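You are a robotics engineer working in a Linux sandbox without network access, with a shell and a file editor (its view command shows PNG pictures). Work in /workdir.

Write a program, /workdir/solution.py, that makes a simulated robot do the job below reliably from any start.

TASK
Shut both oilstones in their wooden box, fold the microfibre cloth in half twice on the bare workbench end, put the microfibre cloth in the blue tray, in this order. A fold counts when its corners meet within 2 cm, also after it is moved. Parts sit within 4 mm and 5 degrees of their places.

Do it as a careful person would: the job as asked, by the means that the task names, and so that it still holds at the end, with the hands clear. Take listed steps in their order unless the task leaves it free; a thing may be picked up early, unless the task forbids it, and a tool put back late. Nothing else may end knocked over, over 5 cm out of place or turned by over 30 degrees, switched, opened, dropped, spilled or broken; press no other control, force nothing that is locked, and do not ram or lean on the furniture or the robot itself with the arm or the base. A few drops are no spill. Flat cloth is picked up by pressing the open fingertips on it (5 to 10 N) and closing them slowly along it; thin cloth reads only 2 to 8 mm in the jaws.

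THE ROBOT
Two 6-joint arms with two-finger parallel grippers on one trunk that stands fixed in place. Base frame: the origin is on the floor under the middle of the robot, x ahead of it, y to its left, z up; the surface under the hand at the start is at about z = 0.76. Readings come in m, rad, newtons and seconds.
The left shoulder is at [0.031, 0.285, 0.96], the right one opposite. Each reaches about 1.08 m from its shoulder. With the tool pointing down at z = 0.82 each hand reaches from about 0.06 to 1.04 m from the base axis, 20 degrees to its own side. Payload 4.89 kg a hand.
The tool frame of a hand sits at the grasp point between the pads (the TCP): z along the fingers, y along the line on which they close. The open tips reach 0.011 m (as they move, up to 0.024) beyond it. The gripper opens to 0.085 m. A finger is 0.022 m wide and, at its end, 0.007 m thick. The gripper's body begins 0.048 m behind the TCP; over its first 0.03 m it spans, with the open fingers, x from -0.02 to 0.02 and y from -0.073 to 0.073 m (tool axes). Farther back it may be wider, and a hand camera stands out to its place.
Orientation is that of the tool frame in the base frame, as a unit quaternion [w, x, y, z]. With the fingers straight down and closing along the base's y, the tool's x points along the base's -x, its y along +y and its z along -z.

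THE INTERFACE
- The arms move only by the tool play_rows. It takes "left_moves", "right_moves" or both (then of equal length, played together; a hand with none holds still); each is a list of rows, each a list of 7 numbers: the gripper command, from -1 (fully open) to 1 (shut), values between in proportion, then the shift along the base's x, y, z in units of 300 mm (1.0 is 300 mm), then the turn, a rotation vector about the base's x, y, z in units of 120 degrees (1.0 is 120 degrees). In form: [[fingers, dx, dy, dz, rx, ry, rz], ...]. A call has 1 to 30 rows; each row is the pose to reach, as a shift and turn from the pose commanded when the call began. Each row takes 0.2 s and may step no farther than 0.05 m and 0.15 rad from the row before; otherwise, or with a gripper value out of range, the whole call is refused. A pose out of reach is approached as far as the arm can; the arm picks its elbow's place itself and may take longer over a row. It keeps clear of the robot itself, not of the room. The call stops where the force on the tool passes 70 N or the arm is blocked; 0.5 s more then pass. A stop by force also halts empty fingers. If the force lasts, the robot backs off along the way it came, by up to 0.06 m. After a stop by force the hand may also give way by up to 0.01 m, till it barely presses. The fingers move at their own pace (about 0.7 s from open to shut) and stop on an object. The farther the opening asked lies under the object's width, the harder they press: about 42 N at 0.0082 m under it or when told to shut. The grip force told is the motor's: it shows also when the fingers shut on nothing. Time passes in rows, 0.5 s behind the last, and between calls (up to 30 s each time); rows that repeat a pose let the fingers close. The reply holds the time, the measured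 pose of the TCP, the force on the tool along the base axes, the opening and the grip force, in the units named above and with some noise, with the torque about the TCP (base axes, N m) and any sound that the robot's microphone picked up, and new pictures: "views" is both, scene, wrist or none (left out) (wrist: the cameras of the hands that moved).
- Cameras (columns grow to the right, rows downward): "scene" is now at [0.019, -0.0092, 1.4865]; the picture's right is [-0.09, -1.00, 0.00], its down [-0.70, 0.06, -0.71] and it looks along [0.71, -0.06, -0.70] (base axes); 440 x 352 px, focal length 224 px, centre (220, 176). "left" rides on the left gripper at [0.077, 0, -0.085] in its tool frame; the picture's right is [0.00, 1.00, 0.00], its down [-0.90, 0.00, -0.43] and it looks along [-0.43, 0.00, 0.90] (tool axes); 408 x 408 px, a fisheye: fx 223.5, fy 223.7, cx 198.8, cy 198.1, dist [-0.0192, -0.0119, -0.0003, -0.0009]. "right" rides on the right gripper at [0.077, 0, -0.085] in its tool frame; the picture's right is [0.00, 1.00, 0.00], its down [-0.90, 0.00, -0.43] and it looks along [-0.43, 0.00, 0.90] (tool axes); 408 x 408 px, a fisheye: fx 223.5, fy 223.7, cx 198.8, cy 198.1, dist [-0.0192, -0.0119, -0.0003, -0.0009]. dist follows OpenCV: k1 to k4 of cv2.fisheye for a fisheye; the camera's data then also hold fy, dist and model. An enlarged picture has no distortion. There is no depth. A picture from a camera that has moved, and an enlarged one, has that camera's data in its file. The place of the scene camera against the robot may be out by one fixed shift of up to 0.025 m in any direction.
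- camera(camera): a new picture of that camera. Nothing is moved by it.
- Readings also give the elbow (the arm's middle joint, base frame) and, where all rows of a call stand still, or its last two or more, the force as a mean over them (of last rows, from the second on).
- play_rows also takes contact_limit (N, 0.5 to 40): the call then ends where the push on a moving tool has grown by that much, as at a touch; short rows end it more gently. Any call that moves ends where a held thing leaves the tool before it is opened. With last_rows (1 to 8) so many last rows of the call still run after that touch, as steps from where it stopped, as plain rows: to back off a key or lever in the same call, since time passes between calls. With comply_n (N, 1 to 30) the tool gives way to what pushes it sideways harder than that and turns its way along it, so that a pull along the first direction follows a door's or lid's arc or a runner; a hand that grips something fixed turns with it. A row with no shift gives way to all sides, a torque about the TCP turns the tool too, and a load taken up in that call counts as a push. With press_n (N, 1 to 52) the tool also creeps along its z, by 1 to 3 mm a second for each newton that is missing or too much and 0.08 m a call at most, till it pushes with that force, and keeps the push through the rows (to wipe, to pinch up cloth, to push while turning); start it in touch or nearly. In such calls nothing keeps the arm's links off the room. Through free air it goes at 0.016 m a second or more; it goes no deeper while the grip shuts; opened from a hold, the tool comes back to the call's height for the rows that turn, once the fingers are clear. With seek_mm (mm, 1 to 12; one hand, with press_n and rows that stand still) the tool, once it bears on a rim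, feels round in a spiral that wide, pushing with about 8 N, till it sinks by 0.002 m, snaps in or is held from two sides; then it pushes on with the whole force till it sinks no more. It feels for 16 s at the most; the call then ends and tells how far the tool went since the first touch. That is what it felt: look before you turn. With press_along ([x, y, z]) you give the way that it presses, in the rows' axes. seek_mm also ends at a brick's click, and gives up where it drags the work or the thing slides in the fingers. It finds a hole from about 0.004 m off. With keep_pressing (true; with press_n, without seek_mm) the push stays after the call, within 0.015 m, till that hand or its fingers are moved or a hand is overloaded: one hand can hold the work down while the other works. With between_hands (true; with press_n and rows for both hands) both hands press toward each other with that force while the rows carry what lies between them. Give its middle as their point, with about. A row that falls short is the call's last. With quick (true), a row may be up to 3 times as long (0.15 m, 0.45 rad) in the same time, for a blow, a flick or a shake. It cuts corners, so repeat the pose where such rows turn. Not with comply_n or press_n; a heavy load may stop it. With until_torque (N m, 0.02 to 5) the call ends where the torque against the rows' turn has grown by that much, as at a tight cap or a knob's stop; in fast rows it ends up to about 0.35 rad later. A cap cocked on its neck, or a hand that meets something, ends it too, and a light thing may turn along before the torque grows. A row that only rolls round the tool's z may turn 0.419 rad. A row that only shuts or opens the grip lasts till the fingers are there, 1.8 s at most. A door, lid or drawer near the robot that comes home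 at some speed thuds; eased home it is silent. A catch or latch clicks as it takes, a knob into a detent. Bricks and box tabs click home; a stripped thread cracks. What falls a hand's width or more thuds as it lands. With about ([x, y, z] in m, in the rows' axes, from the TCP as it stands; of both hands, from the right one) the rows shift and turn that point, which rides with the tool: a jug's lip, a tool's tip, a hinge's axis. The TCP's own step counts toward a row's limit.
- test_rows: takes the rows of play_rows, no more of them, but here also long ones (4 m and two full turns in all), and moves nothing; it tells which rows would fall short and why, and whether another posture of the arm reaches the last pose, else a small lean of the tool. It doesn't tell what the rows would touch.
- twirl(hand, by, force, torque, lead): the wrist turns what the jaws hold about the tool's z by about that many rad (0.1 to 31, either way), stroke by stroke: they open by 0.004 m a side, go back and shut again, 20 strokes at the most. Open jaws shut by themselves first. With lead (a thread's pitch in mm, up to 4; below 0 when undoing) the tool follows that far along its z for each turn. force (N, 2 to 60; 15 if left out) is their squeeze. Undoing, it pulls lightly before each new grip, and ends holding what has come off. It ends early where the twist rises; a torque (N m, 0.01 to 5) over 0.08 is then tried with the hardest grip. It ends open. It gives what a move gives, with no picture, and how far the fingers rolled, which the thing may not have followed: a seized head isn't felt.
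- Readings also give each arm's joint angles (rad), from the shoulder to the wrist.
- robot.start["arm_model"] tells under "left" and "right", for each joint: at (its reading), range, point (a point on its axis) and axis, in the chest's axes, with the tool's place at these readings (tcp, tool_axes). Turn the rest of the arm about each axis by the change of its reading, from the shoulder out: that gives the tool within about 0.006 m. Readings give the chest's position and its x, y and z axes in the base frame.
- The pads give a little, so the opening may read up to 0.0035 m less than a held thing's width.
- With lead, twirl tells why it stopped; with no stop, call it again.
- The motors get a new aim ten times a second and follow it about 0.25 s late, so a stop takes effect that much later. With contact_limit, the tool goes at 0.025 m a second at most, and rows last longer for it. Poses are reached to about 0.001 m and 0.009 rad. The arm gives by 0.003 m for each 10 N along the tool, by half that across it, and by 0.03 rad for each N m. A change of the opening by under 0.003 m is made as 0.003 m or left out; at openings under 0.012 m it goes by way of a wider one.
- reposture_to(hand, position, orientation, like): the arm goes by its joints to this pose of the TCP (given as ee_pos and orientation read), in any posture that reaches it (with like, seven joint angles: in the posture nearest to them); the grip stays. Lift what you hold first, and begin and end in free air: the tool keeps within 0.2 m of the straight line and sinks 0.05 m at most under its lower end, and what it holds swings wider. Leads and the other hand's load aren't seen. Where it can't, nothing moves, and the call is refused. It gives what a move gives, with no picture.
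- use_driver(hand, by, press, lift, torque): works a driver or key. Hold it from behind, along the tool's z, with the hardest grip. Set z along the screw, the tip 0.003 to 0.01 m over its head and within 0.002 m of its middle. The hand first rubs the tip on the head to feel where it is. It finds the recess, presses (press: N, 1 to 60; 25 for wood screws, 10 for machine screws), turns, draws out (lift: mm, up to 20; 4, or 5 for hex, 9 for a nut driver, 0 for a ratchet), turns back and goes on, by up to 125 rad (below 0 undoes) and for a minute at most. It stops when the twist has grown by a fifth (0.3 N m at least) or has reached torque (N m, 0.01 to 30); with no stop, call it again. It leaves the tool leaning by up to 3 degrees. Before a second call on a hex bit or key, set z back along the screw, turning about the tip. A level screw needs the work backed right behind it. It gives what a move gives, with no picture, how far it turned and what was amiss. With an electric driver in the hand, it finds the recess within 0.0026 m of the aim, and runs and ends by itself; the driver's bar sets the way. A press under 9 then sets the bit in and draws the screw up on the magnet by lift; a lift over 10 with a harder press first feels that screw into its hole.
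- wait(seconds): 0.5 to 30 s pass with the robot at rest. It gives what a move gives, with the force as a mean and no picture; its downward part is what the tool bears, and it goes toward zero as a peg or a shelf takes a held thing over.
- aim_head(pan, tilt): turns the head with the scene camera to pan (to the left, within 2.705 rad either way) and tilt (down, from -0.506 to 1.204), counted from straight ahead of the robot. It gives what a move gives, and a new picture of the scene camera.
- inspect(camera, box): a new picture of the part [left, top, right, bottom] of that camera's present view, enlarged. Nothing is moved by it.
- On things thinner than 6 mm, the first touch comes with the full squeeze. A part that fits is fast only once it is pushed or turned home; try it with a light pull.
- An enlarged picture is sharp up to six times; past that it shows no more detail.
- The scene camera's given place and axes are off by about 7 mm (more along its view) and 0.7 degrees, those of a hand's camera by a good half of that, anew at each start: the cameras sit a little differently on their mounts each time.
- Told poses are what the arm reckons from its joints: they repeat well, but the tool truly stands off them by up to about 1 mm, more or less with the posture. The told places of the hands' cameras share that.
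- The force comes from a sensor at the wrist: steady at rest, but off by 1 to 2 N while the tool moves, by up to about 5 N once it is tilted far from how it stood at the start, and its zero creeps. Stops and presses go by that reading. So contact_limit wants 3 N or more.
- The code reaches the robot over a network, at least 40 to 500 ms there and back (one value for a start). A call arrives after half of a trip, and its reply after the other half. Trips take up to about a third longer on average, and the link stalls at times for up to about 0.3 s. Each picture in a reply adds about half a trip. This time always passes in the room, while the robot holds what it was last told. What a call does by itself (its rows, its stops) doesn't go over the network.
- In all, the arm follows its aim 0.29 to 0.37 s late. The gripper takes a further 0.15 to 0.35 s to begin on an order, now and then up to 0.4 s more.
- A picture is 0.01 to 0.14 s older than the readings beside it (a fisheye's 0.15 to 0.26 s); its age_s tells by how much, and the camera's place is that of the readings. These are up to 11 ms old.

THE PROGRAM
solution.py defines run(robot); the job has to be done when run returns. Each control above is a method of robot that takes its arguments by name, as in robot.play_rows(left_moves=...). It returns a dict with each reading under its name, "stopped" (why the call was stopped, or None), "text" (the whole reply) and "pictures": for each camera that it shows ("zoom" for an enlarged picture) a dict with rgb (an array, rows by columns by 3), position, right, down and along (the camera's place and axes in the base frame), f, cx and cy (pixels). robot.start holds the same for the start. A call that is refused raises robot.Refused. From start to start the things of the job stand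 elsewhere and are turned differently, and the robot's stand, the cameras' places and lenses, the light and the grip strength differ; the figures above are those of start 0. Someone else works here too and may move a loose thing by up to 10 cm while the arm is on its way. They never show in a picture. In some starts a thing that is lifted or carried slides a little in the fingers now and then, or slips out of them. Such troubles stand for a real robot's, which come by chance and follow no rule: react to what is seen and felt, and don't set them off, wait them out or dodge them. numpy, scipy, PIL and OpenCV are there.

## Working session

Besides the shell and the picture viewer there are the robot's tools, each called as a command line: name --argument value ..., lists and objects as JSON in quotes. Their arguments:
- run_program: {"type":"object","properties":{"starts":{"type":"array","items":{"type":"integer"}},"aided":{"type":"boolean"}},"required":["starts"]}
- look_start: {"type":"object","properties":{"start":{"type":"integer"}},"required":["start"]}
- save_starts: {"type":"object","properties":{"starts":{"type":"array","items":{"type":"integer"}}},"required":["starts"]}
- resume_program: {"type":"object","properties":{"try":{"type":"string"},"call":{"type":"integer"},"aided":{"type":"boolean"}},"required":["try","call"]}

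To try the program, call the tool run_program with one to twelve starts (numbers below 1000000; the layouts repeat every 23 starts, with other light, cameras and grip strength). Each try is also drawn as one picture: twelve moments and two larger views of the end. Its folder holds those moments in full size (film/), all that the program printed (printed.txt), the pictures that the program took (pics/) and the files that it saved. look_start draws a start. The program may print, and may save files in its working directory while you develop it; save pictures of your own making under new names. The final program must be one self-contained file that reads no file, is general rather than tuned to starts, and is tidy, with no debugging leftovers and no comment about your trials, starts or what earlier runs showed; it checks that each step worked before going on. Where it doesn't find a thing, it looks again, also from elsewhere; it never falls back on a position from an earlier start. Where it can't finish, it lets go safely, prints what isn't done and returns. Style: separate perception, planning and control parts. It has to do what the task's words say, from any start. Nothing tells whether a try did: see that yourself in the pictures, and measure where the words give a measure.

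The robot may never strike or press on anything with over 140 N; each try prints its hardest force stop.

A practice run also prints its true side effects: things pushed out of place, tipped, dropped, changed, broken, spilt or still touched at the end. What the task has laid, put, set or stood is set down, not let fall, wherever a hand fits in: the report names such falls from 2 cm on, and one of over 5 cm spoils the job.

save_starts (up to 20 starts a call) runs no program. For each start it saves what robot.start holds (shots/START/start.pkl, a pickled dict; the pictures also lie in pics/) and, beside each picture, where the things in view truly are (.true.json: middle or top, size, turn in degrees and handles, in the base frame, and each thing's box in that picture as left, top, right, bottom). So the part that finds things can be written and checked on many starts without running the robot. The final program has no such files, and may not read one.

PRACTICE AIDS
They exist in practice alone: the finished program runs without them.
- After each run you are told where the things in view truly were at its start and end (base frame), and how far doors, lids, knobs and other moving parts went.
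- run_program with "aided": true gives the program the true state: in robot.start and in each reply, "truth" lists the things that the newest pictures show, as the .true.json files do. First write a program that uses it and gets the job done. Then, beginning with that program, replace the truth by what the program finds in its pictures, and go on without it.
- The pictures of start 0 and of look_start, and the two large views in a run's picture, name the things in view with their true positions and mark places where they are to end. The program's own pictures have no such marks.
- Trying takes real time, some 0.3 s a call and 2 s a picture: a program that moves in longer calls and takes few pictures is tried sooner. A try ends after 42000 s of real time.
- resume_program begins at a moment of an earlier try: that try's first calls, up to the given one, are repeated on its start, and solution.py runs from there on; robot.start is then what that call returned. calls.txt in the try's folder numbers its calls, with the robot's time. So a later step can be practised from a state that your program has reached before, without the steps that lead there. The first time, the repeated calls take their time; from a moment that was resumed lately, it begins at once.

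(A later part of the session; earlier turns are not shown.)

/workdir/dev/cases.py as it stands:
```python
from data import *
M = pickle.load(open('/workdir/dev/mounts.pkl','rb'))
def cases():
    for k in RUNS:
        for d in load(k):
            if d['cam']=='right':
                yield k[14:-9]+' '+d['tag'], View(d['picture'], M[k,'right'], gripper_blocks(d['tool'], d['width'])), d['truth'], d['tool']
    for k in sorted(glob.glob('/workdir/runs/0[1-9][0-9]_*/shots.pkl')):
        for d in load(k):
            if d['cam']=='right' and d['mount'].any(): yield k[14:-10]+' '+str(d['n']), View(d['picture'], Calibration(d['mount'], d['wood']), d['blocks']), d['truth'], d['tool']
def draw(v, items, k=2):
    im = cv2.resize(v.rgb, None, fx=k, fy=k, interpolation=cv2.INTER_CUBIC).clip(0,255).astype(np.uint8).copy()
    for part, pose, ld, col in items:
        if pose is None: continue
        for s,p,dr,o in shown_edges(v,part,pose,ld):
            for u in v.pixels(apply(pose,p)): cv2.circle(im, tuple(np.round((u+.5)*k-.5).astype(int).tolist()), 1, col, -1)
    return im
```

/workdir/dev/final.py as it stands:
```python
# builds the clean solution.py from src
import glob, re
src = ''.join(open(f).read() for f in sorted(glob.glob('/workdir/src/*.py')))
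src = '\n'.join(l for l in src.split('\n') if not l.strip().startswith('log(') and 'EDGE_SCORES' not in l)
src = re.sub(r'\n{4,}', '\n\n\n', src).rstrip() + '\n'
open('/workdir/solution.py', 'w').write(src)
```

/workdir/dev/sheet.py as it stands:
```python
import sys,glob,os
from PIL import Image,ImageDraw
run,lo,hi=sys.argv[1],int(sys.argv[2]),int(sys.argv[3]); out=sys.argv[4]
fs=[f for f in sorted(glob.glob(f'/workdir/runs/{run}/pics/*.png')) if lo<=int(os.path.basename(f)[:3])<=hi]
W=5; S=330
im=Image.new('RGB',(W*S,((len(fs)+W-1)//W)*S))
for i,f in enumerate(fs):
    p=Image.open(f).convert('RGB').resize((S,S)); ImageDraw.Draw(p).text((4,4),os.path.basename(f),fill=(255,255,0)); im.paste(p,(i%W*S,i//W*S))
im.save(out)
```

```bash
cd /workdir && python dev/final.py; for d in runs/037_start*; do echo == $d; grep -E "^take|over |down|check|TROUBLE|DONE|EXC|STOP|TEXT" $d/log.txt | sed -E 's/over \[.*TRUE/over/' | cut -c1-110 | tr '\n' ';' | sed 's/take/\ntake/g'; echo; done
```

```text
== runs/037_start93

take long oilstone lean 0.0 yaws [4.7, -32.0] spare 98.2;  over ([2.0, 1.4, 19.0], 0.0, 0);  down 5 9.0 [0.0, 0.0];  down 5 8.8 [-0.6, -1.0];  down 5 8.7 [-1.0, 0.6];  down 5 9.2 [1.0, -0.6];  down 5 9.9 [0.6, 1.0];  over ([2.9, 1.9, 19.0], 0.0, 0);  down 5 9.2 [0.0, 0.0];  down 5 -0.1 [-1.9, -0.4];  down 12 -0.2 [-1.9, -0.4];check long oilstone 0.73 0.81 [-0.1, 1.5, 0.0] -0.2 TRUE ([-0.2, 1.2, 0.0], 0.0, 0);
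take short oilstone lean 0.0 yaws [4.6, -31.7] spare 48.2;TROUBLE the fingers did not get hold of the short oilstone;
take short oilstone lean 0.0 yaws [4.8, -31.7] spare 48.2;  over ([2.0, 2.2, 19.0], 0.0, 0);  down 5 10.1 [0.0, 0.0];  down 5 10.0 [-0.6, -1.0];  down 5 9.2 [-1.0, 0.6];  down 5 10.3 [1.0, -0.6];  down 5 10.1 [0.6, 1.0];  over ([1.6, 0.8, 18.0], 0.0, 0);  down 5 9.4 [0.0, 0.0];  down 5 8.5 [-1.9, -0.4];  down 5 10.0 [0.4, -1.9];  down 5 10.1 [-0.4, 1.9];  down 5 9.8 [1.9, 0.4];  over ([2.0, 2.2, 19.0], 0.0, 0);  down 5 9.2 [0.0, 0.0];  down 5 9.7 [-1.3, -2.0];  down 5 8.6 [-2.0, 1.3];  down 5 10.0 [2.0, -1.3];  down 5 9.6 [1.3, 2.0];TROUBLE the short oilstone does not go home;
take short oilstone lean 0.0 yaws [5.9, -32.1] spare 47.3;  over ([1.6, 0.8, 20.0], -1.0, 7);  down 5 10.1 [0.0, 0.0];  down 5 9.9 [-0.6, -1.0];  down 5 1.1 [-1.0, 0.6];  down 12 -0.8 [-1.0, 0.6];check short oilstone 0.78 0.92 [0.1, 0.1, 0.0] -0.1 TRUE ([-1.1, 1.5, 0.0], 1.0, 0);
take wooden lid lean 0.0 yaws [0.5, -30.9] spare 76.7;  over ([1.5, 3.3, 19.5], 1.0, 0);  down 5 13.6 [0.0, 0.0];  down 5 12.4 [-0.6, -1.0];  down 5 12.7 [-1.0, 0.6];  down 5 12.6 [1.0, -0.6];  down 5 13.5 [0.6, 1.0];  over ([0.7, 2.7, 19.5], 0.0, 0);  down 5 13.6 [0.0, 0.0];  down 5 11.9 [-1.8, -0.5];  down 5 12.6 [0.5, -1.8];  down 5 15.3 [-0.5, 1.8];  down 5 13.5 [1.8, 0.5];  over ([0.7, 2.7, 19.5], 0.0, 0);  down 5 12.3 [0.0, 0.0];  down 5 1.8 [-1.2, -2.1];  down 12 0.9 [-1.2, -2.1];check wooden lid 0.66 0.66 [-0.4, 0.0, 0.0] -0.0 TRUE ([1.7, 1.0, 2.5], 0.0, 2);DONE 289.2;
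== runs/037_start94

take long oilstone lean 0.0 yaws [98.2, 64.7] spare 74.6;  over ([-2.6, 1.3, 15.0], 0.0, 1);  down 5 13.8 [0.0, 0.0];  down 5 13.6 [-1.1, 0.5];  down 5 13.4 [-0.5, -1.1];  down 5 12.0 [0.5, 1.1];  down 5 12.9 [1.1, -0.5];  over ([-2.6, 1.3, 20.0], -1.0, 0);  down 5 7.9 [0.0, 0.0];  down 5 8.7 [-1.8, -0.6];  down 5 8.7 [-0.6, 1.8];  down 5 8.2 [0.6, -1.8];  down 5 7.1 [1.8, 0.6];  down 12 -1.8 [1.8, 0.6];check long oilstone 0.67 0.8 [0.5, 0.1, 0.0] -0.3 TRUE ([0.0, -0.2, 0.0], 0.0, 0);
take short oilstone lean 0.0 yaws [-82.2, 63.7] spare 22.9;  over ([-2.1, 0.9, 19.0], 0.0, 1);  down 5 8.3 [0.0, 0.0];  down 5 9.0 [-0.5, -1.1];  down 5 10.2 [-1.1, 0.5];  down 5 0.1 [1.1, -0.5];  down 12 0.0 [1.1, -0.5];check short oilstone 0.68 0.66 [-0.6, 0.0, 0.0] 1.1 TRUE ([-1.2, -0.9, 0.0], 0.0, 0);
take wooden lid lean 0.0 yaws [94.4, 63.8] spare 56.6;  over ([-2.7, 0.9, 20.5], 0.0, 1);  down 5 -0.9 [0.0, 0.0];  down 12 -1.0 [0.0, 0.0];check wooden lid 0.79 0.79 [-0.0, 0.0, 0.0] -0.0 TRUE ([-0.9, -0.4, -0.5], -1.0, 0);DONE 160.0;
== runs/037_start95

take long oilstone lean 0.0 yaws [-8.4, 87.9] spare 135.5;  over ([-2.1, 0.9, 20.0], 0.0, 0);  down 5 9.0 [0.0, 0.0];  down 5 8.9 [-1.2, 0.0];  down 5 7.3 [-0.0, -1.2];  down 12 -0.8 [-0.0, -1.2];check long oilstone 0.7 0.69 [0.8, 0.0, 0.0] 0.8 TRUE ([-0.0, -0.0, 0.0], 0.0, 0);
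take short oilstone lean 0.0 yaws [-8.7, 88.0] spare 150.5;  STOP 43 stopped in row 5 (right hand): the held thing left the tool; the commanded pose is now the measured ;TROUBLE the short oilstone was lost or held up on its way;
take short oilstone lean 0.0 yaws [3.6, 88.0] spare 150.5;  over ([-3.0, 0.5, 19.0], 0.0, 0);  down 5 10.0 [0.0, 0.0];  down 5 0.4 [-1.2, 0.0];  down 12 0.3 [-1.2, 0.0];check short oilstone 0.66 0.82 [-1.1, -0.1, 0.0] 0.4 TRUE ([-2.0, -0.5, 0.0], 0.0, 0);
take wooden lid lean 0.0 yaws [-12.6, 87.4] spare 141.8;  over ([-3.0, -0.1, 18.5], 0.0, 1);  down 5 12.2 [0.0, 0.0];  down 5 0.5 [-1.2, 0.1];  down 12 -0.1 [-1.2, 0.1];check wooden lid 0.81 0.81 [-0.0, -0.0, 0.0] -0.0 TRUE ([-2.0, -1.1, -0.5], -1.0, 0);DONE 149.6;
```

```bash
cd /workdir && python dev/final.py && python -c "import solution" && python dev/lint.py && cp solution.py dev/final_v2.py && md5sum solution.py && diff dev/final_v1.py solution.py | grep -c '^[<>]'
```

```text
unused ['_', '__init__', 'run']
[]
81becda95a9817b36320c9db8f73c5e0  solution.py
20
```

run_program --starts '[4612,4613,4614,4615,4616,4617,4618,4619,4620,4621,4622,4623]'

```text
start 4612: the program ran to its end; ended at 257 s after 136 calls; force stops 0; side effects: none; picture: runs/038_start4612/film.png
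truly, at the start (base frame, m): wooden box middle [0.897, -0.137, 0.769], turned -12.0 degrees; long oilstone middle [0.875, -0.343, 0.776], turned -168.0 degrees; short oilstone middle [0.774, -0.364, 0.776], turned -168.0 degrees; wooden lid middle [0.848, -0.45, 0.775], turned -172.0 degrees; microfibre cloth middle [0.805, 0.072, 0.763], its own corners [[0.63, 0.232, 0.763], [0.647, -0.091, 0.764], [0.97, -0.081, 0.763], [0.953, 0.241, 0.765]], 100% lying open; bare workbench end top [0.76, -0.14, 0.76], turned -90.0 degrees; hone tray top [0.835, -0.401, 0.764], turned -170.0 degrees; blue tray middle [0.835, -0.401, 0.77], turned -170.0 degrees
truly, at the end (base frame, m): wooden box middle [0.898, -0.137, 0.769], turned -13.0 degrees; wooden lid middle [0.898, -0.137, 0.789], turned 167.0 degrees; microfibre cloth middle [0.829, -0.408, 0.777], its own corners [[0.888, -0.313, 0.774], [0.888, -0.309, 0.78], [0.892, -0.321, 0.788], [0.887, -0.317, 0.768]], 27% lying open; bare workbench end top [0.76, -0.14, 0.76], turned -90.0 degrees; hone tray top [0.835, -0.401, 0.764], turned -170.0 degrees; charger lead middle [0.832, 0.433, 0.786]; old water pump middle [0.765, 0.611, 0.84], turned -90.0 degrees; blue tray middle [0.835, -0.401, 0.77], turned -170.0 degrees
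truly, parts that move: charger clip jaw turns from 0 (shut) to 22 (open) degrees: -0 at the start, -0 to -0 on the way, -0 at the end
All done.

start 4613: the program ran to its end; ended at 378 s after 185 calls; force stops 0; side effects: none; picture: runs/038_start4613/film.png
truly, at the start (base frame, m): wooden box middle [0.906, -0.226, 0.769], turned 65.0 degrees; long oilstone middle [0.59, -0.268, 0.776], turned -84.0 degrees; short oilstone middle [0.6, -0.37, 0.776], turned -84.0 degrees; wooden lid middle [0.694, -0.305, 0.775], turned -88.0 degrees; microfibre cloth middle [0.76, 0.131, 0.763], its own corners [[0.569, 0.271, 0.763], [0.62, -0.048, 0.764], [0.94, -0.003, 0.763], [0.889, 0.315, 0.765]], 100% lying open; bare workbench end top [0.71, -0.04, 0.76], turned -90.0 degrees; hone tray top [0.644, -0.314, 0.764], turned -86.0 degrees; blue tray middle [0.644, -0.314, 0.77], turned -86.0 degrees
truly, at the end (base frame, m): wooden box middle [0.906, -0.226, 0.769], turned 65.0 degrees; wooden lid middle [0.907, -0.226, 0.789], turned -116.0 degrees; microfibre cloth middle [0.656, -0.327, 0.779], its own corners [[0.543, -0.344, 0.784], [0.533, -0.345, 0.782], [0.535, -0.359, 0.772], [0.676, -0.199, 0.767]], 27% lying open; bare workbench end top [0.71, -0.04, 0.76], turned -90.0 degrees; hone tray top [0.644, -0.314, 0.764], turned -86.0 degrees; blue tray middle [0.644, -0.314, 0.77], turned -86.0 degrees; charger clip jaw middle [0.81, 0.42, 0.772], turned to -0.0 degrees (shut 0.0, open 22.0); charger clip middle [0.811, 0.417, 0.766], turned -80.0 degrees; charger lead middle [0.782, 0.533, 0.786]
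truly, parts that move: charger clip jaw turns from 0 (shut) to 22 (open) degrees: -0 at the start, -0 to -0 on the way, -0 at the end
Stopped: it lies out of reach.
Not done: put the cloth in the tray.

start 4614: the program ran to its end; ended at 326 s after 136 calls; force stops 0; side effects: none; picture: runs/038_start4614/film.png
truly, at the start (base frame, m): wooden box middle [0.924, -0.156, 0.769], turned 7.0 degrees; long oilstone middle [0.963, -0.408, 0.776], turned 95.0 degrees; short oilstone middle [0.955, -0.306, 0.776], turned 95.0 degrees; wooden lid middle [0.86, -0.369, 0.775], turned 91.0 degrees; microfibre cloth middle [0.771, 0.129, 0.763], its own corners [[0.597, 0.29, 0.763], [0.612, -0.034, 0.764], [0.935, -0.025, 0.763], [0.92, 0.298, 0.765]], 100% lying open; bare workbench end top [0.76, -0.09, 0.76], turned -90.0 degrees; hone tray top [0.91, -0.361, 0.764], turned 93.0 degrees; blue tray middle [0.91, -0.361, 0.77], turned 93.0 degrees
truly, at the end (base frame, m): wooden box middle [0.924, -0.156, 0.769], turned 7.0 degrees; wooden lid middle [0.925, -0.156, 0.789], turned 8.0 degrees; microfibre cloth middle [0.912, -0.369, 0.777], its own corners [[0.841, -0.283, 0.773], [0.836, -0.284, 0.78], [0.846, -0.281, 0.788], [0.844, -0.287, 0.767]], 27% lying open; bare workbench end top [0.76, -0.09, 0.76], turned -90.0 degrees; hone tray top [0.91, -0.361, 0.764], turned 93.0 degrees
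truly, parts that move: charger clip jaw turns from 0 (shut) to 22 (open) degrees: -0 at the start, -0 to -0 on the way, -0 at the end
All done.

start 4615: the program ran to its end; ended at 268 s after 130 calls; force stops 0; side effects: none; picture: runs/038_start4615/film.png
truly, at the start (base frame, m): wooden box middle [0.864, -0.155, 0.769], turned 71.0 degrees; long oilstone middle [0.602, -0.363, 0.776], turned -1.0 degrees; short oilstone middle [0.705, -0.366, 0.776], turned 0.0 degrees; wooden lid middle [0.652, -0.265, 0.775], turned -4.0 degrees; microfibre cloth middle [0.687, 0.174, 0.763], its own corners [[0.52, 0.342, 0.763], [0.521, 0.018, 0.764], [0.844, 0.013, 0.763], [0.843, 0.336, 0.765]], 100% lying open; bare workbench end top [0.71, -0.04, 0.76], turned -90.0 degrees; hone tray top [0.655, -0.315, 0.764], turned -2.0 degrees; blue tray middle [0.655, -0.315, 0.77], turned -2.0 degrees
truly, at the end (base frame, m): wooden box middle [0.863, -0.156, 0.769], turned 70.0 degrees; wooden lid middle [0.864, -0.156, 0.789], turned 70.0 degrees; microfibre cloth middle [0.651, -0.318, 0.777], its own corners [[0.738, -0.243, 0.774], [0.734, -0.239, 0.78], [0.731, -0.247, 0.789], [0.73, -0.248, 0.768]], 26% lying open; bare workbench end top [0.71, -0.04, 0.76], turned -90.0 degrees; hone tray top [0.655, -0.315, 0.764], turned -2.0 degrees; blue tray middle [0.655, -0.315, 0.77], turned -2.0 degrees; charger clip jaw middle [0.81, 0.42, 0.772], turned to -0.0 degrees (shut 0.0, open 22.0); charger clip middle [0.811, 0.417, 0.766], turned -80.0 degrees; charger lead middle [0.782, 0.533, 0.786]
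truly, parts that move: charger clip jaw turns from 0 (shut) to 22 (open) degrees: -0 at the start, -0 to -0 on the way, -0 at the end
All done.

start 4616: the program ran to its end; ended at 439 s after 198 calls; force stops 0; side effects: none; picture: runs/038_start4616/film.png
truly, at the start (base frame, m): wooden box middle [0.935, -0.193, 0.769], turned -68.0 degrees; long oilstone middle [0.944, -0.47, 0.776], turned 93.0 degrees; short oilstone middle [0.94, -0.368, 0.776], turned 93.0 degrees; wooden lid middle [0.843, -0.428, 0.775], turned 89.0 degrees; microfibre cloth middle [0.796, 0.084, 0.763], its own corners [[0.617, 0.239, 0.763], [0.642, -0.084, 0.764], [0.965, -0.064, 0.763], [0.939, 0.257, 0.765]], 100% lying open; bare workbench end top [0.81, -0.14, 0.76], turned -90.0 degrees; hone tray top [0.893, -0.422, 0.764], turned 91.0 degrees
truly, at the end (base frame, m): wooden box middle [0.938, -0.198, 0.769], turned -69.0 degrees; wooden lid middle [0.938, -0.198, 0.789], turned 110.0 degrees; microfibre cloth middle [0.897, -0.427, 0.777], its own corners [[0.839, -0.334, 0.774], [0.839, -0.329, 0.781], [0.849, -0.328, 0.788], [0.842, -0.334, 0.768]], 27% lying open; bare workbench end top [0.81, -0.14, 0.76], turned -90.0 degrees; hone tray top [0.893, -0.422, 0.764], turned 91.0 degrees
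truly, parts that move: charger clip jaw turns from 0 (shut) to 22 (open) degrees: -0 at the start, -0 to -0 on the way, -0 at the end
All done.

start 4617: the program ran to its end; ended at 354 s after 150 calls; force stops 0; side effects: none; picture: runs/038_start4617/film.png
truly, at the start (base frame, m): wooden box middle [0.897, -0.083, 0.769], turned 92.0 degrees; long oilstone middle [0.651, -0.268, 0.776], turned -85.0 degrees; short oilstone middle [0.658, -0.371, 0.776], turned -85.0 degrees; wooden lid middle [0.753, -0.308, 0.775], turned -89.0 degrees; microfibre cloth middle [0.705, 0.196, 0.763], its own corners [[0.533, 0.359, 0.763], [0.544, 0.036, 0.764], [0.867, 0.04, 0.763], [0.856, 0.362, 0.765]], 100% lying open; bare workbench end top [0.71, -0.04, 0.76], turned -90.0 degrees; hone tray top [0.703, -0.316, 0.764], turned -87.0 degrees; blue tray middle [0.703, -0.316, 0.77], turned -87.0 degrees
truly, at the end (base frame, m): wooden box middle [0.897, -0.083, 0.769], turned 92.0 degrees; wooden lid middle [0.898, -0.083, 0.789], turned -89.0 degrees; microfibre cloth middle [0.697, -0.319, 0.777], its own corners [[0.77, -0.237, 0.774], [0.77, -0.23, 0.782], [0.769, -0.235, 0.788], [0.767, -0.24, 0.768]], 27% lying open; bare workbench end top [0.71, -0.04, 0.76], turned -90.0 degrees; hone tray top [0.703, -0.316, 0.764], turned -87.0 degrees; blue tray middle [0.703, -0.316, 0.77], turned -87.0 degrees; charger clip jaw middle [0.81, 0.419, 0.772], turned to -0.0 degrees (shut 0.0, open 22.0); charger clip middle [0.811, 0.417, 0.766], turned -80.0 degrees; charger lead middle [0.782, 0.533, 0.786]
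truly, parts that move: charger clip jaw turns from 0 (shut) to 22 (open) degrees: -0 at the start, -0 to -0 on the way, -0 at the end
All done.

start 4618: the program ran to its end; ended at 274 s after 134 calls; force stops 0; side effects: none; picture: runs/038_start4618/film.png
truly, at the start (base frame, m): wooden box middle [0.917, -0.09, 0.769], turned -66.0 degrees; long oilstone middle [0.594, -0.372, 0.776], turned 6.0 degrees; short oilstone middle [0.696, -0.362, 0.776], turned 6.0 degrees; wooden lid middle [0.631, -0.269, 0.775], turned 2.0 degrees; microfibre cloth middle [0.76, 0.159, 0.763], its own corners [[0.551, 0.269, 0.763], [0.649, -0.039, 0.764], [0.958, 0.053, 0.763], [0.86, 0.361, 0.765]], 100% lying open; bare workbench end top [0.71, -0.04, 0.76], turned -90.0 degrees; hone tray top [0.64, -0.319, 0.764], turned 4.0 degrees; blue tray middle [0.64, -0.319, 0.77], turned 4.0 degrees
truly, at the end (base frame, m): wooden box middle [0.918, -0.091, 0.769], turned -66.0 degrees; wooden lid middle [0.919, -0.091, 0.789], turned -67.0 degrees; microfibre cloth middle [0.635, -0.314, 0.777], its own corners [[0.713, -0.235, 0.774], [0.712, -0.233, 0.78], [0.711, -0.241, 0.789], [0.707, -0.23, 0.768]], 26% lying open; bare workbench end top [0.71, -0.04, 0.76], turned -90.0 degrees; hone tray top [0.64, -0.319, 0.764], turned 4.0 degrees; blue tray middle [0.64, -0.319, 0.77], turned 4.0 degrees; charger clip jaw middle [0.81, 0.42, 0.772], turned to -0.0 degrees (shut 0.0, open 22.0); charger clip middle [0.811, 0.417, 0.766], turned -80.0 degrees; charger lead middle [0.782, 0.533, 0.786]
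truly, parts that move: charger clip jaw turns from 0 (shut) to 22 (open) degrees: -0 at the start, -0 to -0 on the way, -0 at the end
All done.

start 4619: the program ran to its end; ended at 284 s after 132 calls; force stops 0; side effects: none; picture: runs/038_start4619/film.png
truly, at the start (base frame, m): wooden box middle [0.934, -0.26, 0.769], turned 37.0 degrees; long oilstone middle [0.644, -0.32, 0.776], turned -87.0 degrees; short oilstone middle [0.647, -0.423, 0.776], turned -87.0 degrees; wooden lid middle [0.745, -0.364, 0.775], turned -91.0 degrees; microfibre cloth middle [0.782, 0.094, 0.763], its own corners [[0.627, 0.272, 0.763], [0.607, -0.051, 0.764], [0.929, -0.076, 0.763], [0.949, 0.246, 0.765]], 100% lying open; bare workbench end top [0.76, -0.09, 0.76], turned -90.0 degrees; hone tray top [0.695, -0.37, 0.764], turned -89.0 degrees; blue tray middle [0.695, -0.37, 0.77], turned -89.0 degrees
truly, at the end (base frame, m): wooden box middle [0.935, -0.261, 0.769], turned 37.0 degrees; wooden lid middle [0.935, -0.262, 0.789], turned -144.0 degrees; microfibre cloth middle [0.69, -0.368, 0.777], its own corners [[0.769, -0.292, 0.776], [0.768, -0.288, 0.782], [0.77, -0.297, 0.789], [0.763, -0.285, 0.769]], 26% lying open; bare workbench end top [0.76, -0.09, 0.76], turned -90.0 degrees; hone tray top [0.695, -0.37, 0.764], turned -89.0 degrees; blue tray middle [0.695, -0.37, 0.77], turned -89.0 degrees
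truly, parts that move: charger clip jaw turns from 0 (shut) to 22 (open) degrees: -0 at the start, -0 to -0 on the way, -0 at the end
All done.

start 4620: the program ran to its end; ended at 264 s after 132 calls; force stops 0; side effects: none; picture: runs/038_start4620/film.png
truly, at the start (base frame, m): wooden box middle [0.912, -0.187, 0.769], turned 165.0 degrees; long oilstone middle [0.6, -0.365, 0.776], turned -83.0 degrees; short oilstone middle [0.611, -0.468, 0.776], turned -83.0 degrees; wooden lid middle [0.703, -0.401, 0.775], turned -87.0 degrees; microfibre cloth middle [0.698, 0.068, 0.763], its own corners [[0.509, 0.211, 0.763], [0.555, -0.109, 0.764], [0.876, -0.069, 0.763], [0.83, 0.25, 0.765]], 100% lying open; bare workbench end top [0.71, -0.14, 0.76], turned -90.0 degrees; hone tray top [0.654, -0.411, 0.764], turned -85.0 degrees; blue tray middle [0.654, -0.411, 0.77], turned -85.0 degrees; charger clip jaw middle [0.81, 0.319, 0.772], turned to -0.0 degrees (shut 0.0, open 22.0); charger clip middle [0.811, 0.317, 0.766], turned -80.0 degrees
truly, at the end (base frame, m): wooden box middle [0.913, -0.187, 0.769], turned 165.0 degrees; wooden lid middle [0.914, -0.188, 0.789], turned -16.0 degrees; microfibre cloth middle [0.65, -0.413, 0.777], its own corners [[0.724, -0.329, 0.776], [0.722, -0.326, 0.782], [0.725, -0.334, 0.789], [0.722, -0.334, 0.768]], 27% lying open; bare workbench end top [0.71, -0.14, 0.76], turned -90.0 degrees; hone tray top [0.654, -0.411, 0.764], turned -85.0 degrees; blue tray middle [0.654, -0.411, 0.77], turned -85.0 degrees; charger lead middle [0.782, 0.433, 0.786]; charger clip jaw middle [0.81, 0.319, 0.772], turned to -0.0 degrees (shut 0.0, open 22.0); old water pump middle [0.715, 0.611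, 0.84], turned -90.0 degrees; charger clip middle [0.811, 0.317, 0.766], turned -80.0 degrees
truly, parts that move: charger clip jaw turns from 0 (shut) to 22 (open) degrees: -0 at the start, -0 to -0 on the way, -0 at the end
All done.

start 4621: the program ran to its end; ended at 315 s after 168 calls; force stops 0; side effects: none; picture: runs/038_start4621/film.png
truly, at the start (base frame, m): wooden box middle [0.884, -0.08, 0.769], turned -21.0 degrees; long oilstone middle [0.69, -0.259, 0.776], turned -83.0 degrees; short oilstone middle [0.701, -0.361, 0.776], turned -83.0 degrees; wooden lid middle [0.794, -0.295, 0.775], turned -87.0 degrees; microfibre cloth middle [0.755, 0.179, 0.763], its own corners [[0.591, 0.35, 0.763], [0.586, 0.026, 0.764], [0.909, 0.015, 0.763], [0.914, 0.338, 0.765]], 100% lying open; bare workbench end top [0.76, -0.04, 0.76], turned -90.0 degrees; hone tray top [0.745, -0.304, 0.764], turned -85.0 degrees; blue tray middle [0.745, -0.304, 0.77], turned -85.0 degrees
truly, at the end (base frame, m): wooden box middle [0.887, -0.081, 0.769], turned -22.0 degrees; wooden lid middle [0.888, -0.082, 0.789], turned 157.0 degrees; microfibre cloth middle [0.74, -0.309, 0.777], its own corners [[0.806, -0.216, 0.776], [0.799, -0.213, 0.78], [0.802, -0.221, 0.787], [0.807, -0.222, 0.768]], 27% lying open; bare workbench end top [0.76, -0.04, 0.76], turned -90.0 degrees; hone tray top [0.745, -0.304, 0.764], turned -85.0 degrees; blue tray middle [0.745, -0.304, 0.77], turned -85.0 degrees
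truly, parts that move: charger clip jaw turns from 0 (shut) to 22 (open) degrees: -0 at the start, -0 to -0 on the way, -0 at the end
All done.

start 4622: the program ran to its end; ended at 362 s after 146 calls; force stops 0; side effects: none; picture: runs/038_start4622/film.png
truly, at the start (base frame, m): wooden box middle [0.911, -0.116, 0.769], turned 135.0 degrees; long oilstone middle [0.644, -0.367, 0.776], turned 0.0 degrees; short oilstone middle [0.747, -0.369, 0.776], turned 0.0 degrees; wooden lid middle [0.693, -0.269, 0.775], turned -4.0 degrees; microfibre cloth middle [0.733, 0.195, 0.763], its own corners [[0.553, 0.349, 0.763], [0.58, 0.027, 0.764], [0.902, 0.047, 0.763], [0.875, 0.369, 0.765]], 100% lying open; bare workbench end top [0.71, -0.04, 0.76], turned -90.0 degrees; hone tray top [0.696, -0.319, 0.764], turned -2.0 degrees; blue tray middle [0.696, -0.319, 0.77], turned -2.0 degrees
truly, at the end (base frame, m): wooden box middle [0.911, -0.117, 0.769], turned 134.0 degrees; wooden lid middle [0.912, -0.117, 0.789], turned -47.0 degrees; microfibre cloth middle [0.692, -0.321, 0.777], its own corners [[0.775, -0.243, 0.776], [0.773, -0.246, 0.781], [0.774, -0.254, 0.788], [0.775, -0.248, 0.768]], 26% lying open; bare workbench end top [0.71, -0.04, 0.76], turned -90.0 degrees; hone tray top [0.696, -0.319, 0.764], turned -2.0 degrees; blue tray middle [0.696, -0.319, 0.77], turned -2.0 degrees; charger clip jaw middle [0.81, 0.42, 0.772], turned to -0.0 degrees (shut 0.0, open 22.0); charger clip middle [0.811, 0.417, 0.766], turned -80.0 degrees; charger lead middle [0.782, 0.533, 0.786]
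truly, parts that move: charger clip jaw turns from 0 (shut) to 22 (open) degrees: -0 at the start, -0 to -0 on the way, -0 at the end
All done.

start 4623: the program ran to its end; ended at 270 s after 130 calls; force stops 0; side effects: none; picture: runs/038_start4623/film.png
truly, at the start (base frame, m): wooden box middle [0.885, -0.12, 0.769], turned 80.0 degrees; long oilstone middle [0.643, -0.265, 0.776], turned -89.0 degrees; short oilstone middle [0.644, -0.368, 0.776], turned -89.0 degrees; wooden lid middle [0.743, -0.312, 0.775], turned -93.0 degrees; microfibre cloth middle [0.773, 0.162, 0.763], its own corners [[0.605, 0.329, 0.763], [0.608, 0.005, 0.764], [0.931, 0.002, 0.763], [0.927, 0.325, 0.765]], 100% lying open; bare workbench end top [0.71, -0.04, 0.76], turned -90.0 degrees; hone tray top [0.693, -0.316, 0.764], turned -91.0 degrees; blue tray middle [0.693, -0.316, 0.77], turned -91.0 degrees
truly, at the end (base frame, m): wooden box middle [0.886, -0.12, 0.769], turned 80.0 degrees; wooden lid middle [0.887, -0.12, 0.789], turned -100.0 degrees; microfibre cloth middle [0.688, -0.316, 0.777], its own corners [[0.771, -0.238, 0.775], [0.767, -0.235, 0.78], [0.768, -0.244, 0.788], [0.768, -0.243, 0.768]], 26% lying open; bare workbench end top [0.71, -0.04, 0.76], turned -90.0 degrees; hone tray top [0.693, -0.316, 0.764], turned -91.0 degrees; blue tray middle [0.693, -0.316, 0.77], turned -91.0 degrees; charger clip jaw middle [0.81, 0.419, 0.772], turned to -0.0 degrees (shut 0.0, open 22.0); charger clip middle [0.811, 0.417, 0.766], turned -80.0 degrees; charger lead middle [0.782, 0.533, 0.786]
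truly, parts that move: charger clip jaw turns from 0 (shut) to 22 (open) degrees: -0 at the start, -0 to -0 on the way, -0 at the end
All done.
```

```bash
cd /workdir && ls runs/038_start4613/pics | grep png | tr '\n' ' '; echo; awk '{printf "%s:%s:%s ", $1,$2,substr($4,1,4)}' runs/038_start4613/calls.txt | cut -c900-; python dev/sheet.py 038_start4613 135 260 view/s4613.png
```

```text
000_left.png 000_right.png 000_scene.png 001_scene.png 004_right.png 007_right.png 009_right.png 012_right.png 015_right.png 017_right.png 020_right.png 022_right.png 030_right.png 039_right.png 042_right.png 044_right.png 052_right.png 061_right.png 064_right.png 066_right.png 074_right.png 083_right.png 087_left.png 089_left.png 091_left.png 094_left.png 096_left.png 099_left.png 100_right.png 104_left.png 105_right.png 110_left.png 111_right.png 119_left.png 121_left.png 125_left.png 128_left.png 135_left.png 138_left.png 141_left.png 145_left.png 152_left.png 154_left.png 156_left.png 158_left.png 160_left.png 163_left.png 166_right.png 168_right.png 170_right.png 173_right.png 177_right.png 179_right.png 182_right.png 184_right.png 186_right.png 190_right.png 198_right.png 201_right.png 203_right.png 205_right.png 207_right.png 209_right.png 211_right.png 215_left.png 217_left.png 219_left.png 
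y 70:136.5:came 71:139.9:play 72:140.0:came 73:143.3:play 74:143.4:came 75:149.6:play 76:149.6:came 77:154.2:play 78:154.3:came 79:154.4:came 80:156.5:play 81:158.4:play 82:160.2:play 83:160.2:came 84:160.4:came 85:169.9:play 86:173.0:play 87:176.6:play 88:176.6:came 89:176.8:came 90:179.2:play 91:181.1:play 92:184.1:play 93:188.6:play 94:192.8:play 95:192.8:came 96:196.0:play 97:196.1:came 98:198.2:play 99:200.4:play 100:200.7:came 101:205.5:play 102:209.0:play 103:209.1:came 104:211.5:play 105:213.5:play 106:216.4:play 107:218.1:play 108:221.2:play 109:221.3:came 110:225.8:play 111:225.9:came 112:228.0:play 113:229.8:play 114:229.8:came 115:239.4:play 116:243.0:play 117:243.1:came 118:245.5:play 119:247.4:play 120:250.4:play 121:251.9:play 122:256.7:play 123:256.7:came 124:259.5:play 125:259.6:came 126:262.7:play 127:262.8:came 128:266.5:play 129:266.6:came 130:269.9:play 131:270.1:came 132:274.3:play 133:274.4:came 134:278.8:play 135:282.8:play 136:282.8:came 137:285.6:play 138:285.6:came 139:288.1:play 140:288.2:came 141:290.2:play 142:290.3:came 143:295.5:play 144:297.1:play 145:300.8:play 146:300.9:came 147:304.5:play 148:304.5:came 149:308.8:play 150:308.9:came 151:311.2:play 152:311.3:came 153:313.4:play 154:313.4:came 155:316.7:play 156:317.9:play 157:320.2:play 158:320.3:came 159:325.6:play 160:332.3:play 161:335.5:play 162:338.2:play 163:339.7:play 164:342.1:play 165:342.1:came 166:343.9:play 167:343.9:came 168:346.3:play 169:346.3:came 170:349.1:play 171:349.2:came 172:352.6:play 173:352.7:came 174:355.7:play 175:355.8:came 176:359.6:play 177:359.6:came 178:363.4:play 179:368.2:play 180:368.3:came 181:370.6:play 182:370.7:came 183:372.7:play 184:372.8:came 185:378.2:play 
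```

View /workdir/view/s4613.png

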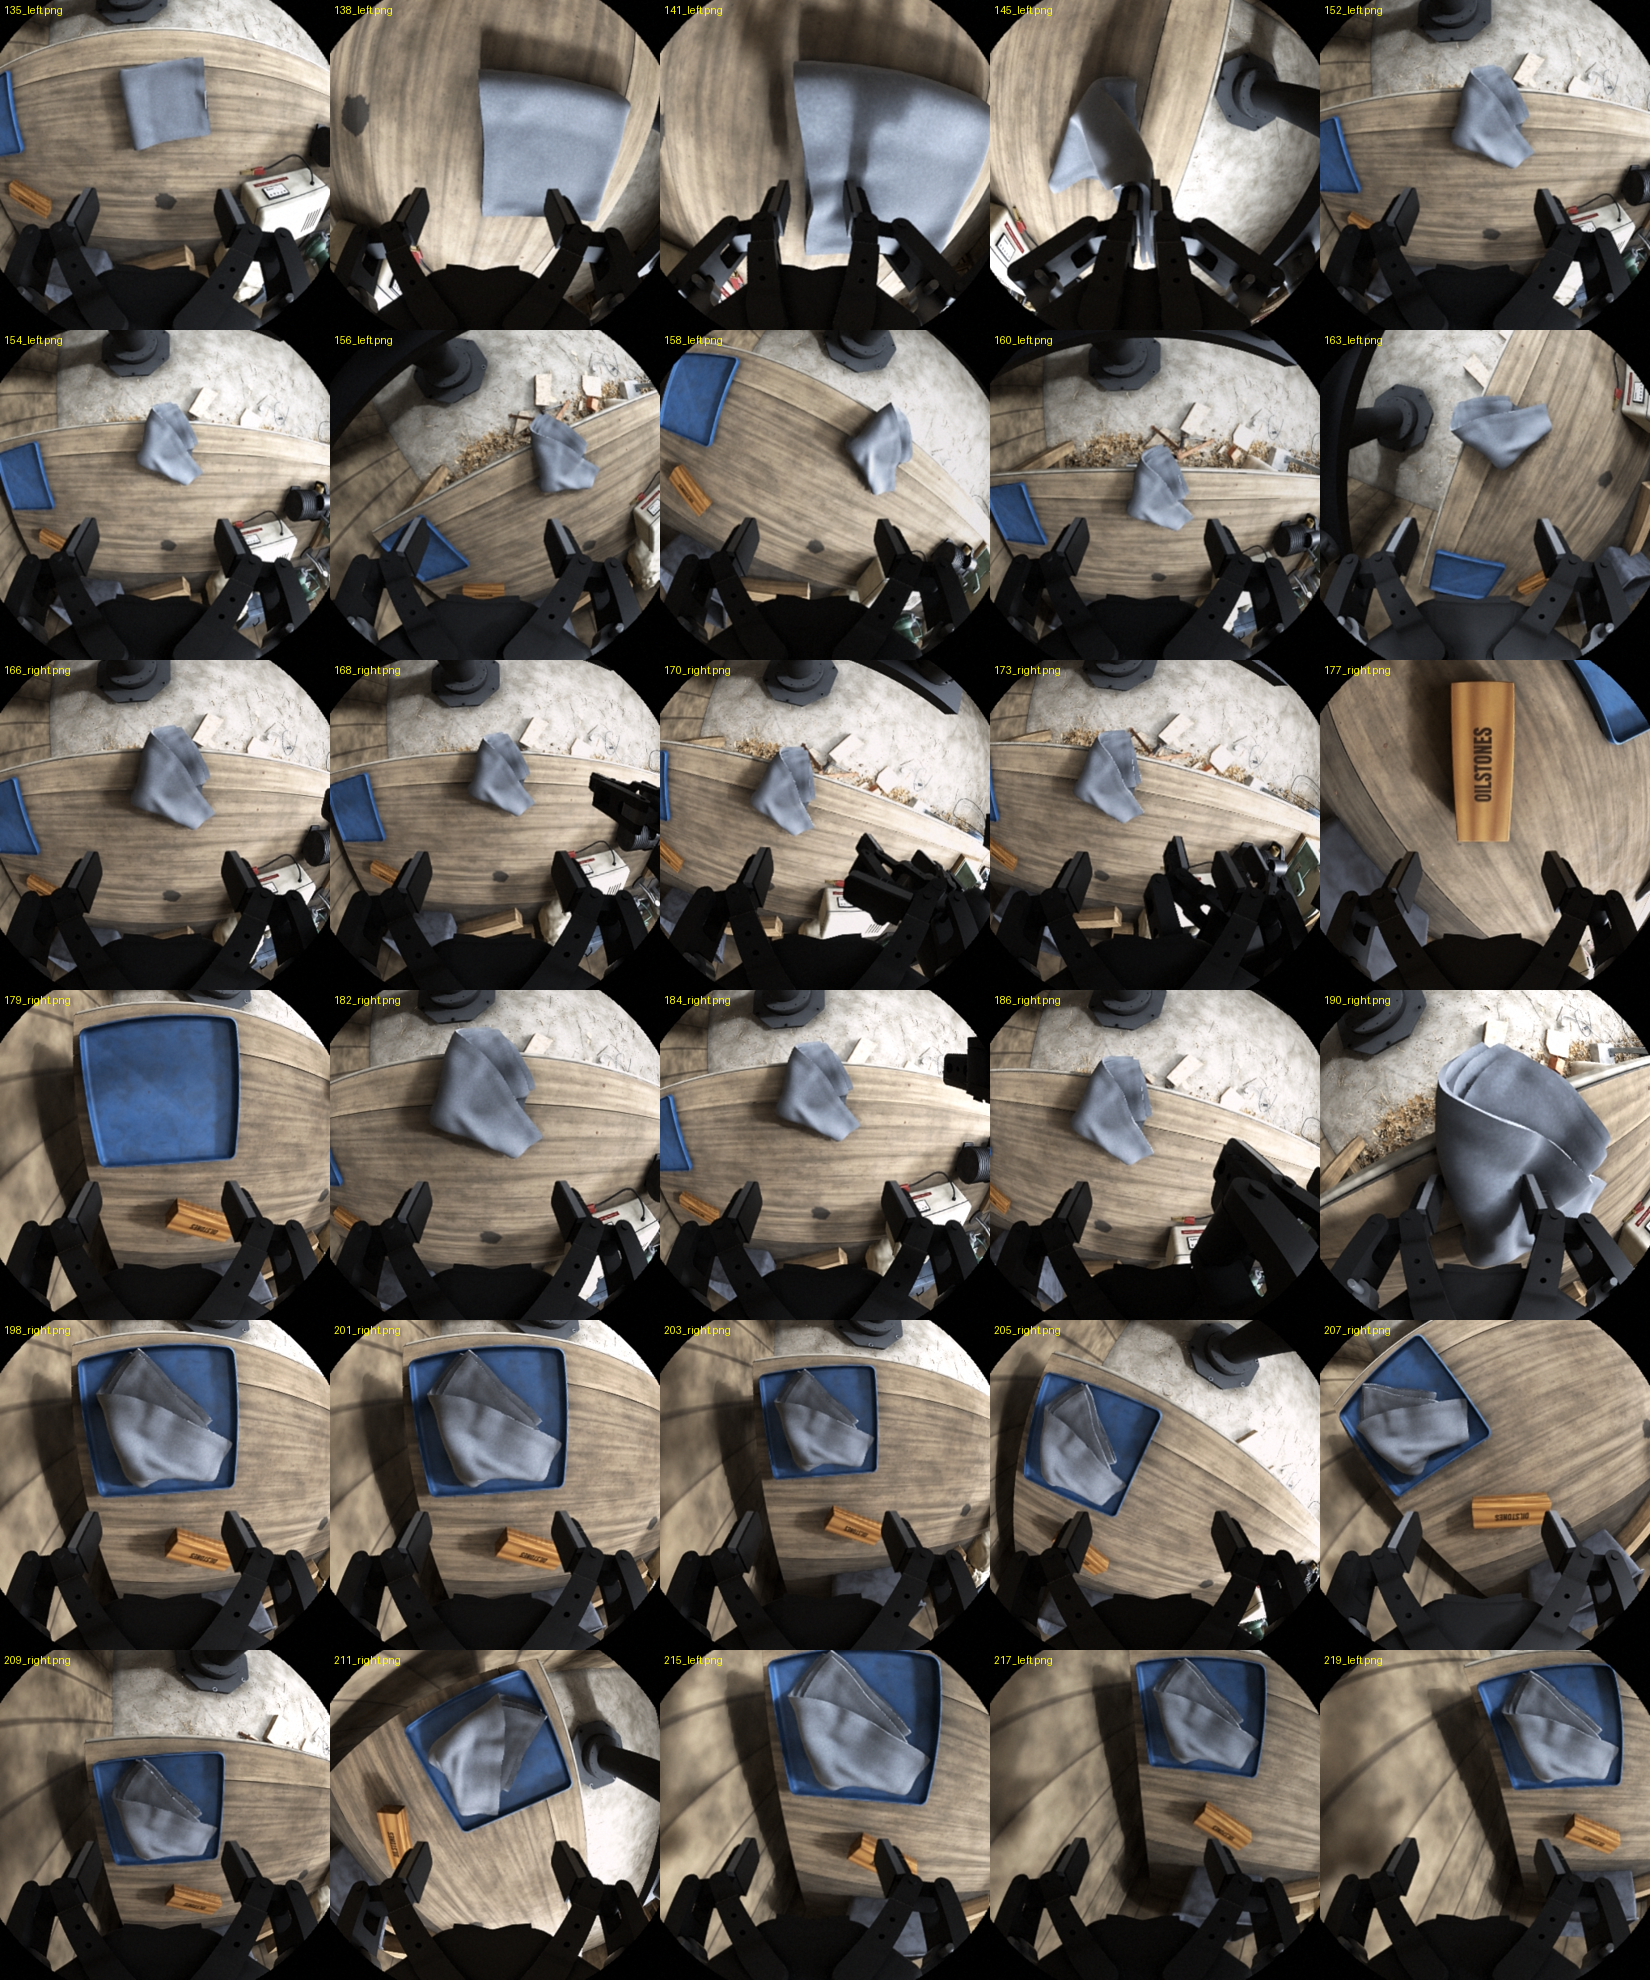

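```bash
cd /workdir && cat src/d2_cloth.py | tail -24; cat dev/t_cl4.py; cat runs/038_start4613/pics/135_left.json; ls dev
```

```text
    return abs(pdist(corners) - pdist(corners_of(shape, np.eye(4)))).max()


def cloth_outline(view, shape, last, span):
    """The corners of the cloth, if a view shows it in a given shape somewhere around its last pose; else None.

    Where glare swallows one corner the other three will do, if they fit the shape more closely."""
    period, outlines = np.pi / 2 if shape.size[0] == shape.size[1] else np.pi, []
    for pose in (*patches(view, shape, last[:3, 3], span)[:2], last):
        rough = corners_of(shape, flat_pose((*pose[:2, 3], BENCH), nearest_angle(yaw_of(pose), yaw_of(last), period)))
        found = [cloth_corner(view, rough, index, 0.12) for index in range(4)]
        corners = np.array([np.full(3, np.nan) if corner is None else corner for corner in found])
        outlines.append((misshape(shape, corners), corners))
        for index in range(4):
            completed = corners.copy()
            completed[index] = corners[index - 1] - corners[index - 2] + corners[index - 3]
            outlines.append((misshape(shape, completed) + 0.01, completed))
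    fitting = [outline for outline in outlines if outline[0] < 0.024]
    return min(fitting, key=lambda outline: outline[0])[1] if fitting else None


EDGE_SCORES = []


from cases import *
import sys
from multiprocessing import Pool
def one(k):
    rows=[]
    for d in load(k):
        if d['cam']=='scene' or not d['mount'].any() or CLOTH.name not in d['truth'] or d['tool'][2,3]<.93: continue
        t=d['truth'][CLOTH.name]; K=np.array(t['own_corners']); c=np.array(t['centre'])
        if np.linalg.norm((d['tool'][:3,3]-c)[:2])>.17: continue
        shape=CLOTH if np.linalg.norm(K[0]-K[3])>.3 else HALVED if np.linalg.norm(K[0]-K[1])>.3 else QUARTERED
        if shape is CLOTH and d['cam']!='left': continue
        v=View(d['picture'],Calibration(d['mount'],d['wood']),d['blocks'])
        tag=shape.name+(' tray' if c[1]<-.2 else '')
        for sh in (CLOTH,HALVED,QUARTERED):
            if sh is not shape and c[1]<-.2: continue
            C=cloth_outline(v,sh,flat_pose(c+(.006,.008,0),.05),.4)
            if sh is not shape:
                if C is not None: print('FALSE',k[14:-10],d['n'],tag,sh.name)
                continue
            if C is None: print('NONE',k[14:-10],d['n'],tag); continue
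            three=np.linalg.norm(C[0]-C[1]+C[2]-C[3])<1e-9
            err=max(np.linalg.norm((C-p)[:,:2],axis=1).min() for p in K)
            rows.append((tag,misshape(shape,C),three,np.linalg.norm((C.mean(0)-c)[:2]),err))
            if misshape(shape,C)>.015: print(k[14:-10],d['n'],tag,r(misshape(shape,C)),r(err))
    return rows
rows=sum(Pool(4).map(one,sorted(glob.glob('/workdir/runs/0[12][0-9]_*/shots.pkl'))),[])
for tag in sorted({x[0] for x in rows}):
    R=[x for x in rows if x[0]==tag]
    print(tag,len(R),'misshape',r(np.percentile([x[1] for x in R],[50,90,100])),'three',sum(x[2] for x in R),'centre',r(max(x[3] for x in R)),'err',r(np.percentile([x[4] for x in R],[50,90,100])))
{"position": [0.6081, 0.1867, 1.1222], "right": [0.0017, 1.0, -0.0023], "down": [0.9027, -0.0006, 0.4302], "along": [0.4302, -0.0028, -0.9027], "f": 223.5, "cx": 198.8, "cy": 198.1, "fy": 223.7, "dist": [-0.0192, -0.0119, -0.0003, -0.0009], "model": "fisheye", "age_s": 0.186}base.py
bias.py
box.py
c1.py
cam.py
cases.py
data.py
devlog.py
e1.py
e2.py
e3.py
e4.py
e5.py
e6.py
e7.py
e8.py
final.py
final_v1.py
final_v2.py
folds.py
full.py
last.sh
lay.py
lib.py
lint.py
mkres.py
mont.py
mounts.pkl
mv.py
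pat.py
rep.sh
res1.py
sh.py
sheet.py
short.sh
sum.sh
t2.py
t3.py
t4.py
t5.py
t_bias.py
t_cal.py
t_cl0.py
t_cl1.py
t_cl2.py
t_cl3.py
t_cl4.py
t_es.py
t_es2.py
t_es3.py
t_es4.py
t_es5.py
t_find.py
t_fit.py
t_hand.py
t_held.py
t_off.py
t_ov.py
t_ov2.py
t_pol.py
t_scene.py
t_show.py
t_touch.py
t_tow.py
t_tow2.py
t_tray.py
table.py
v0.py
v1.py
v2.py
v3.py
v4.py
v5.py
v6.py
v7.py
```

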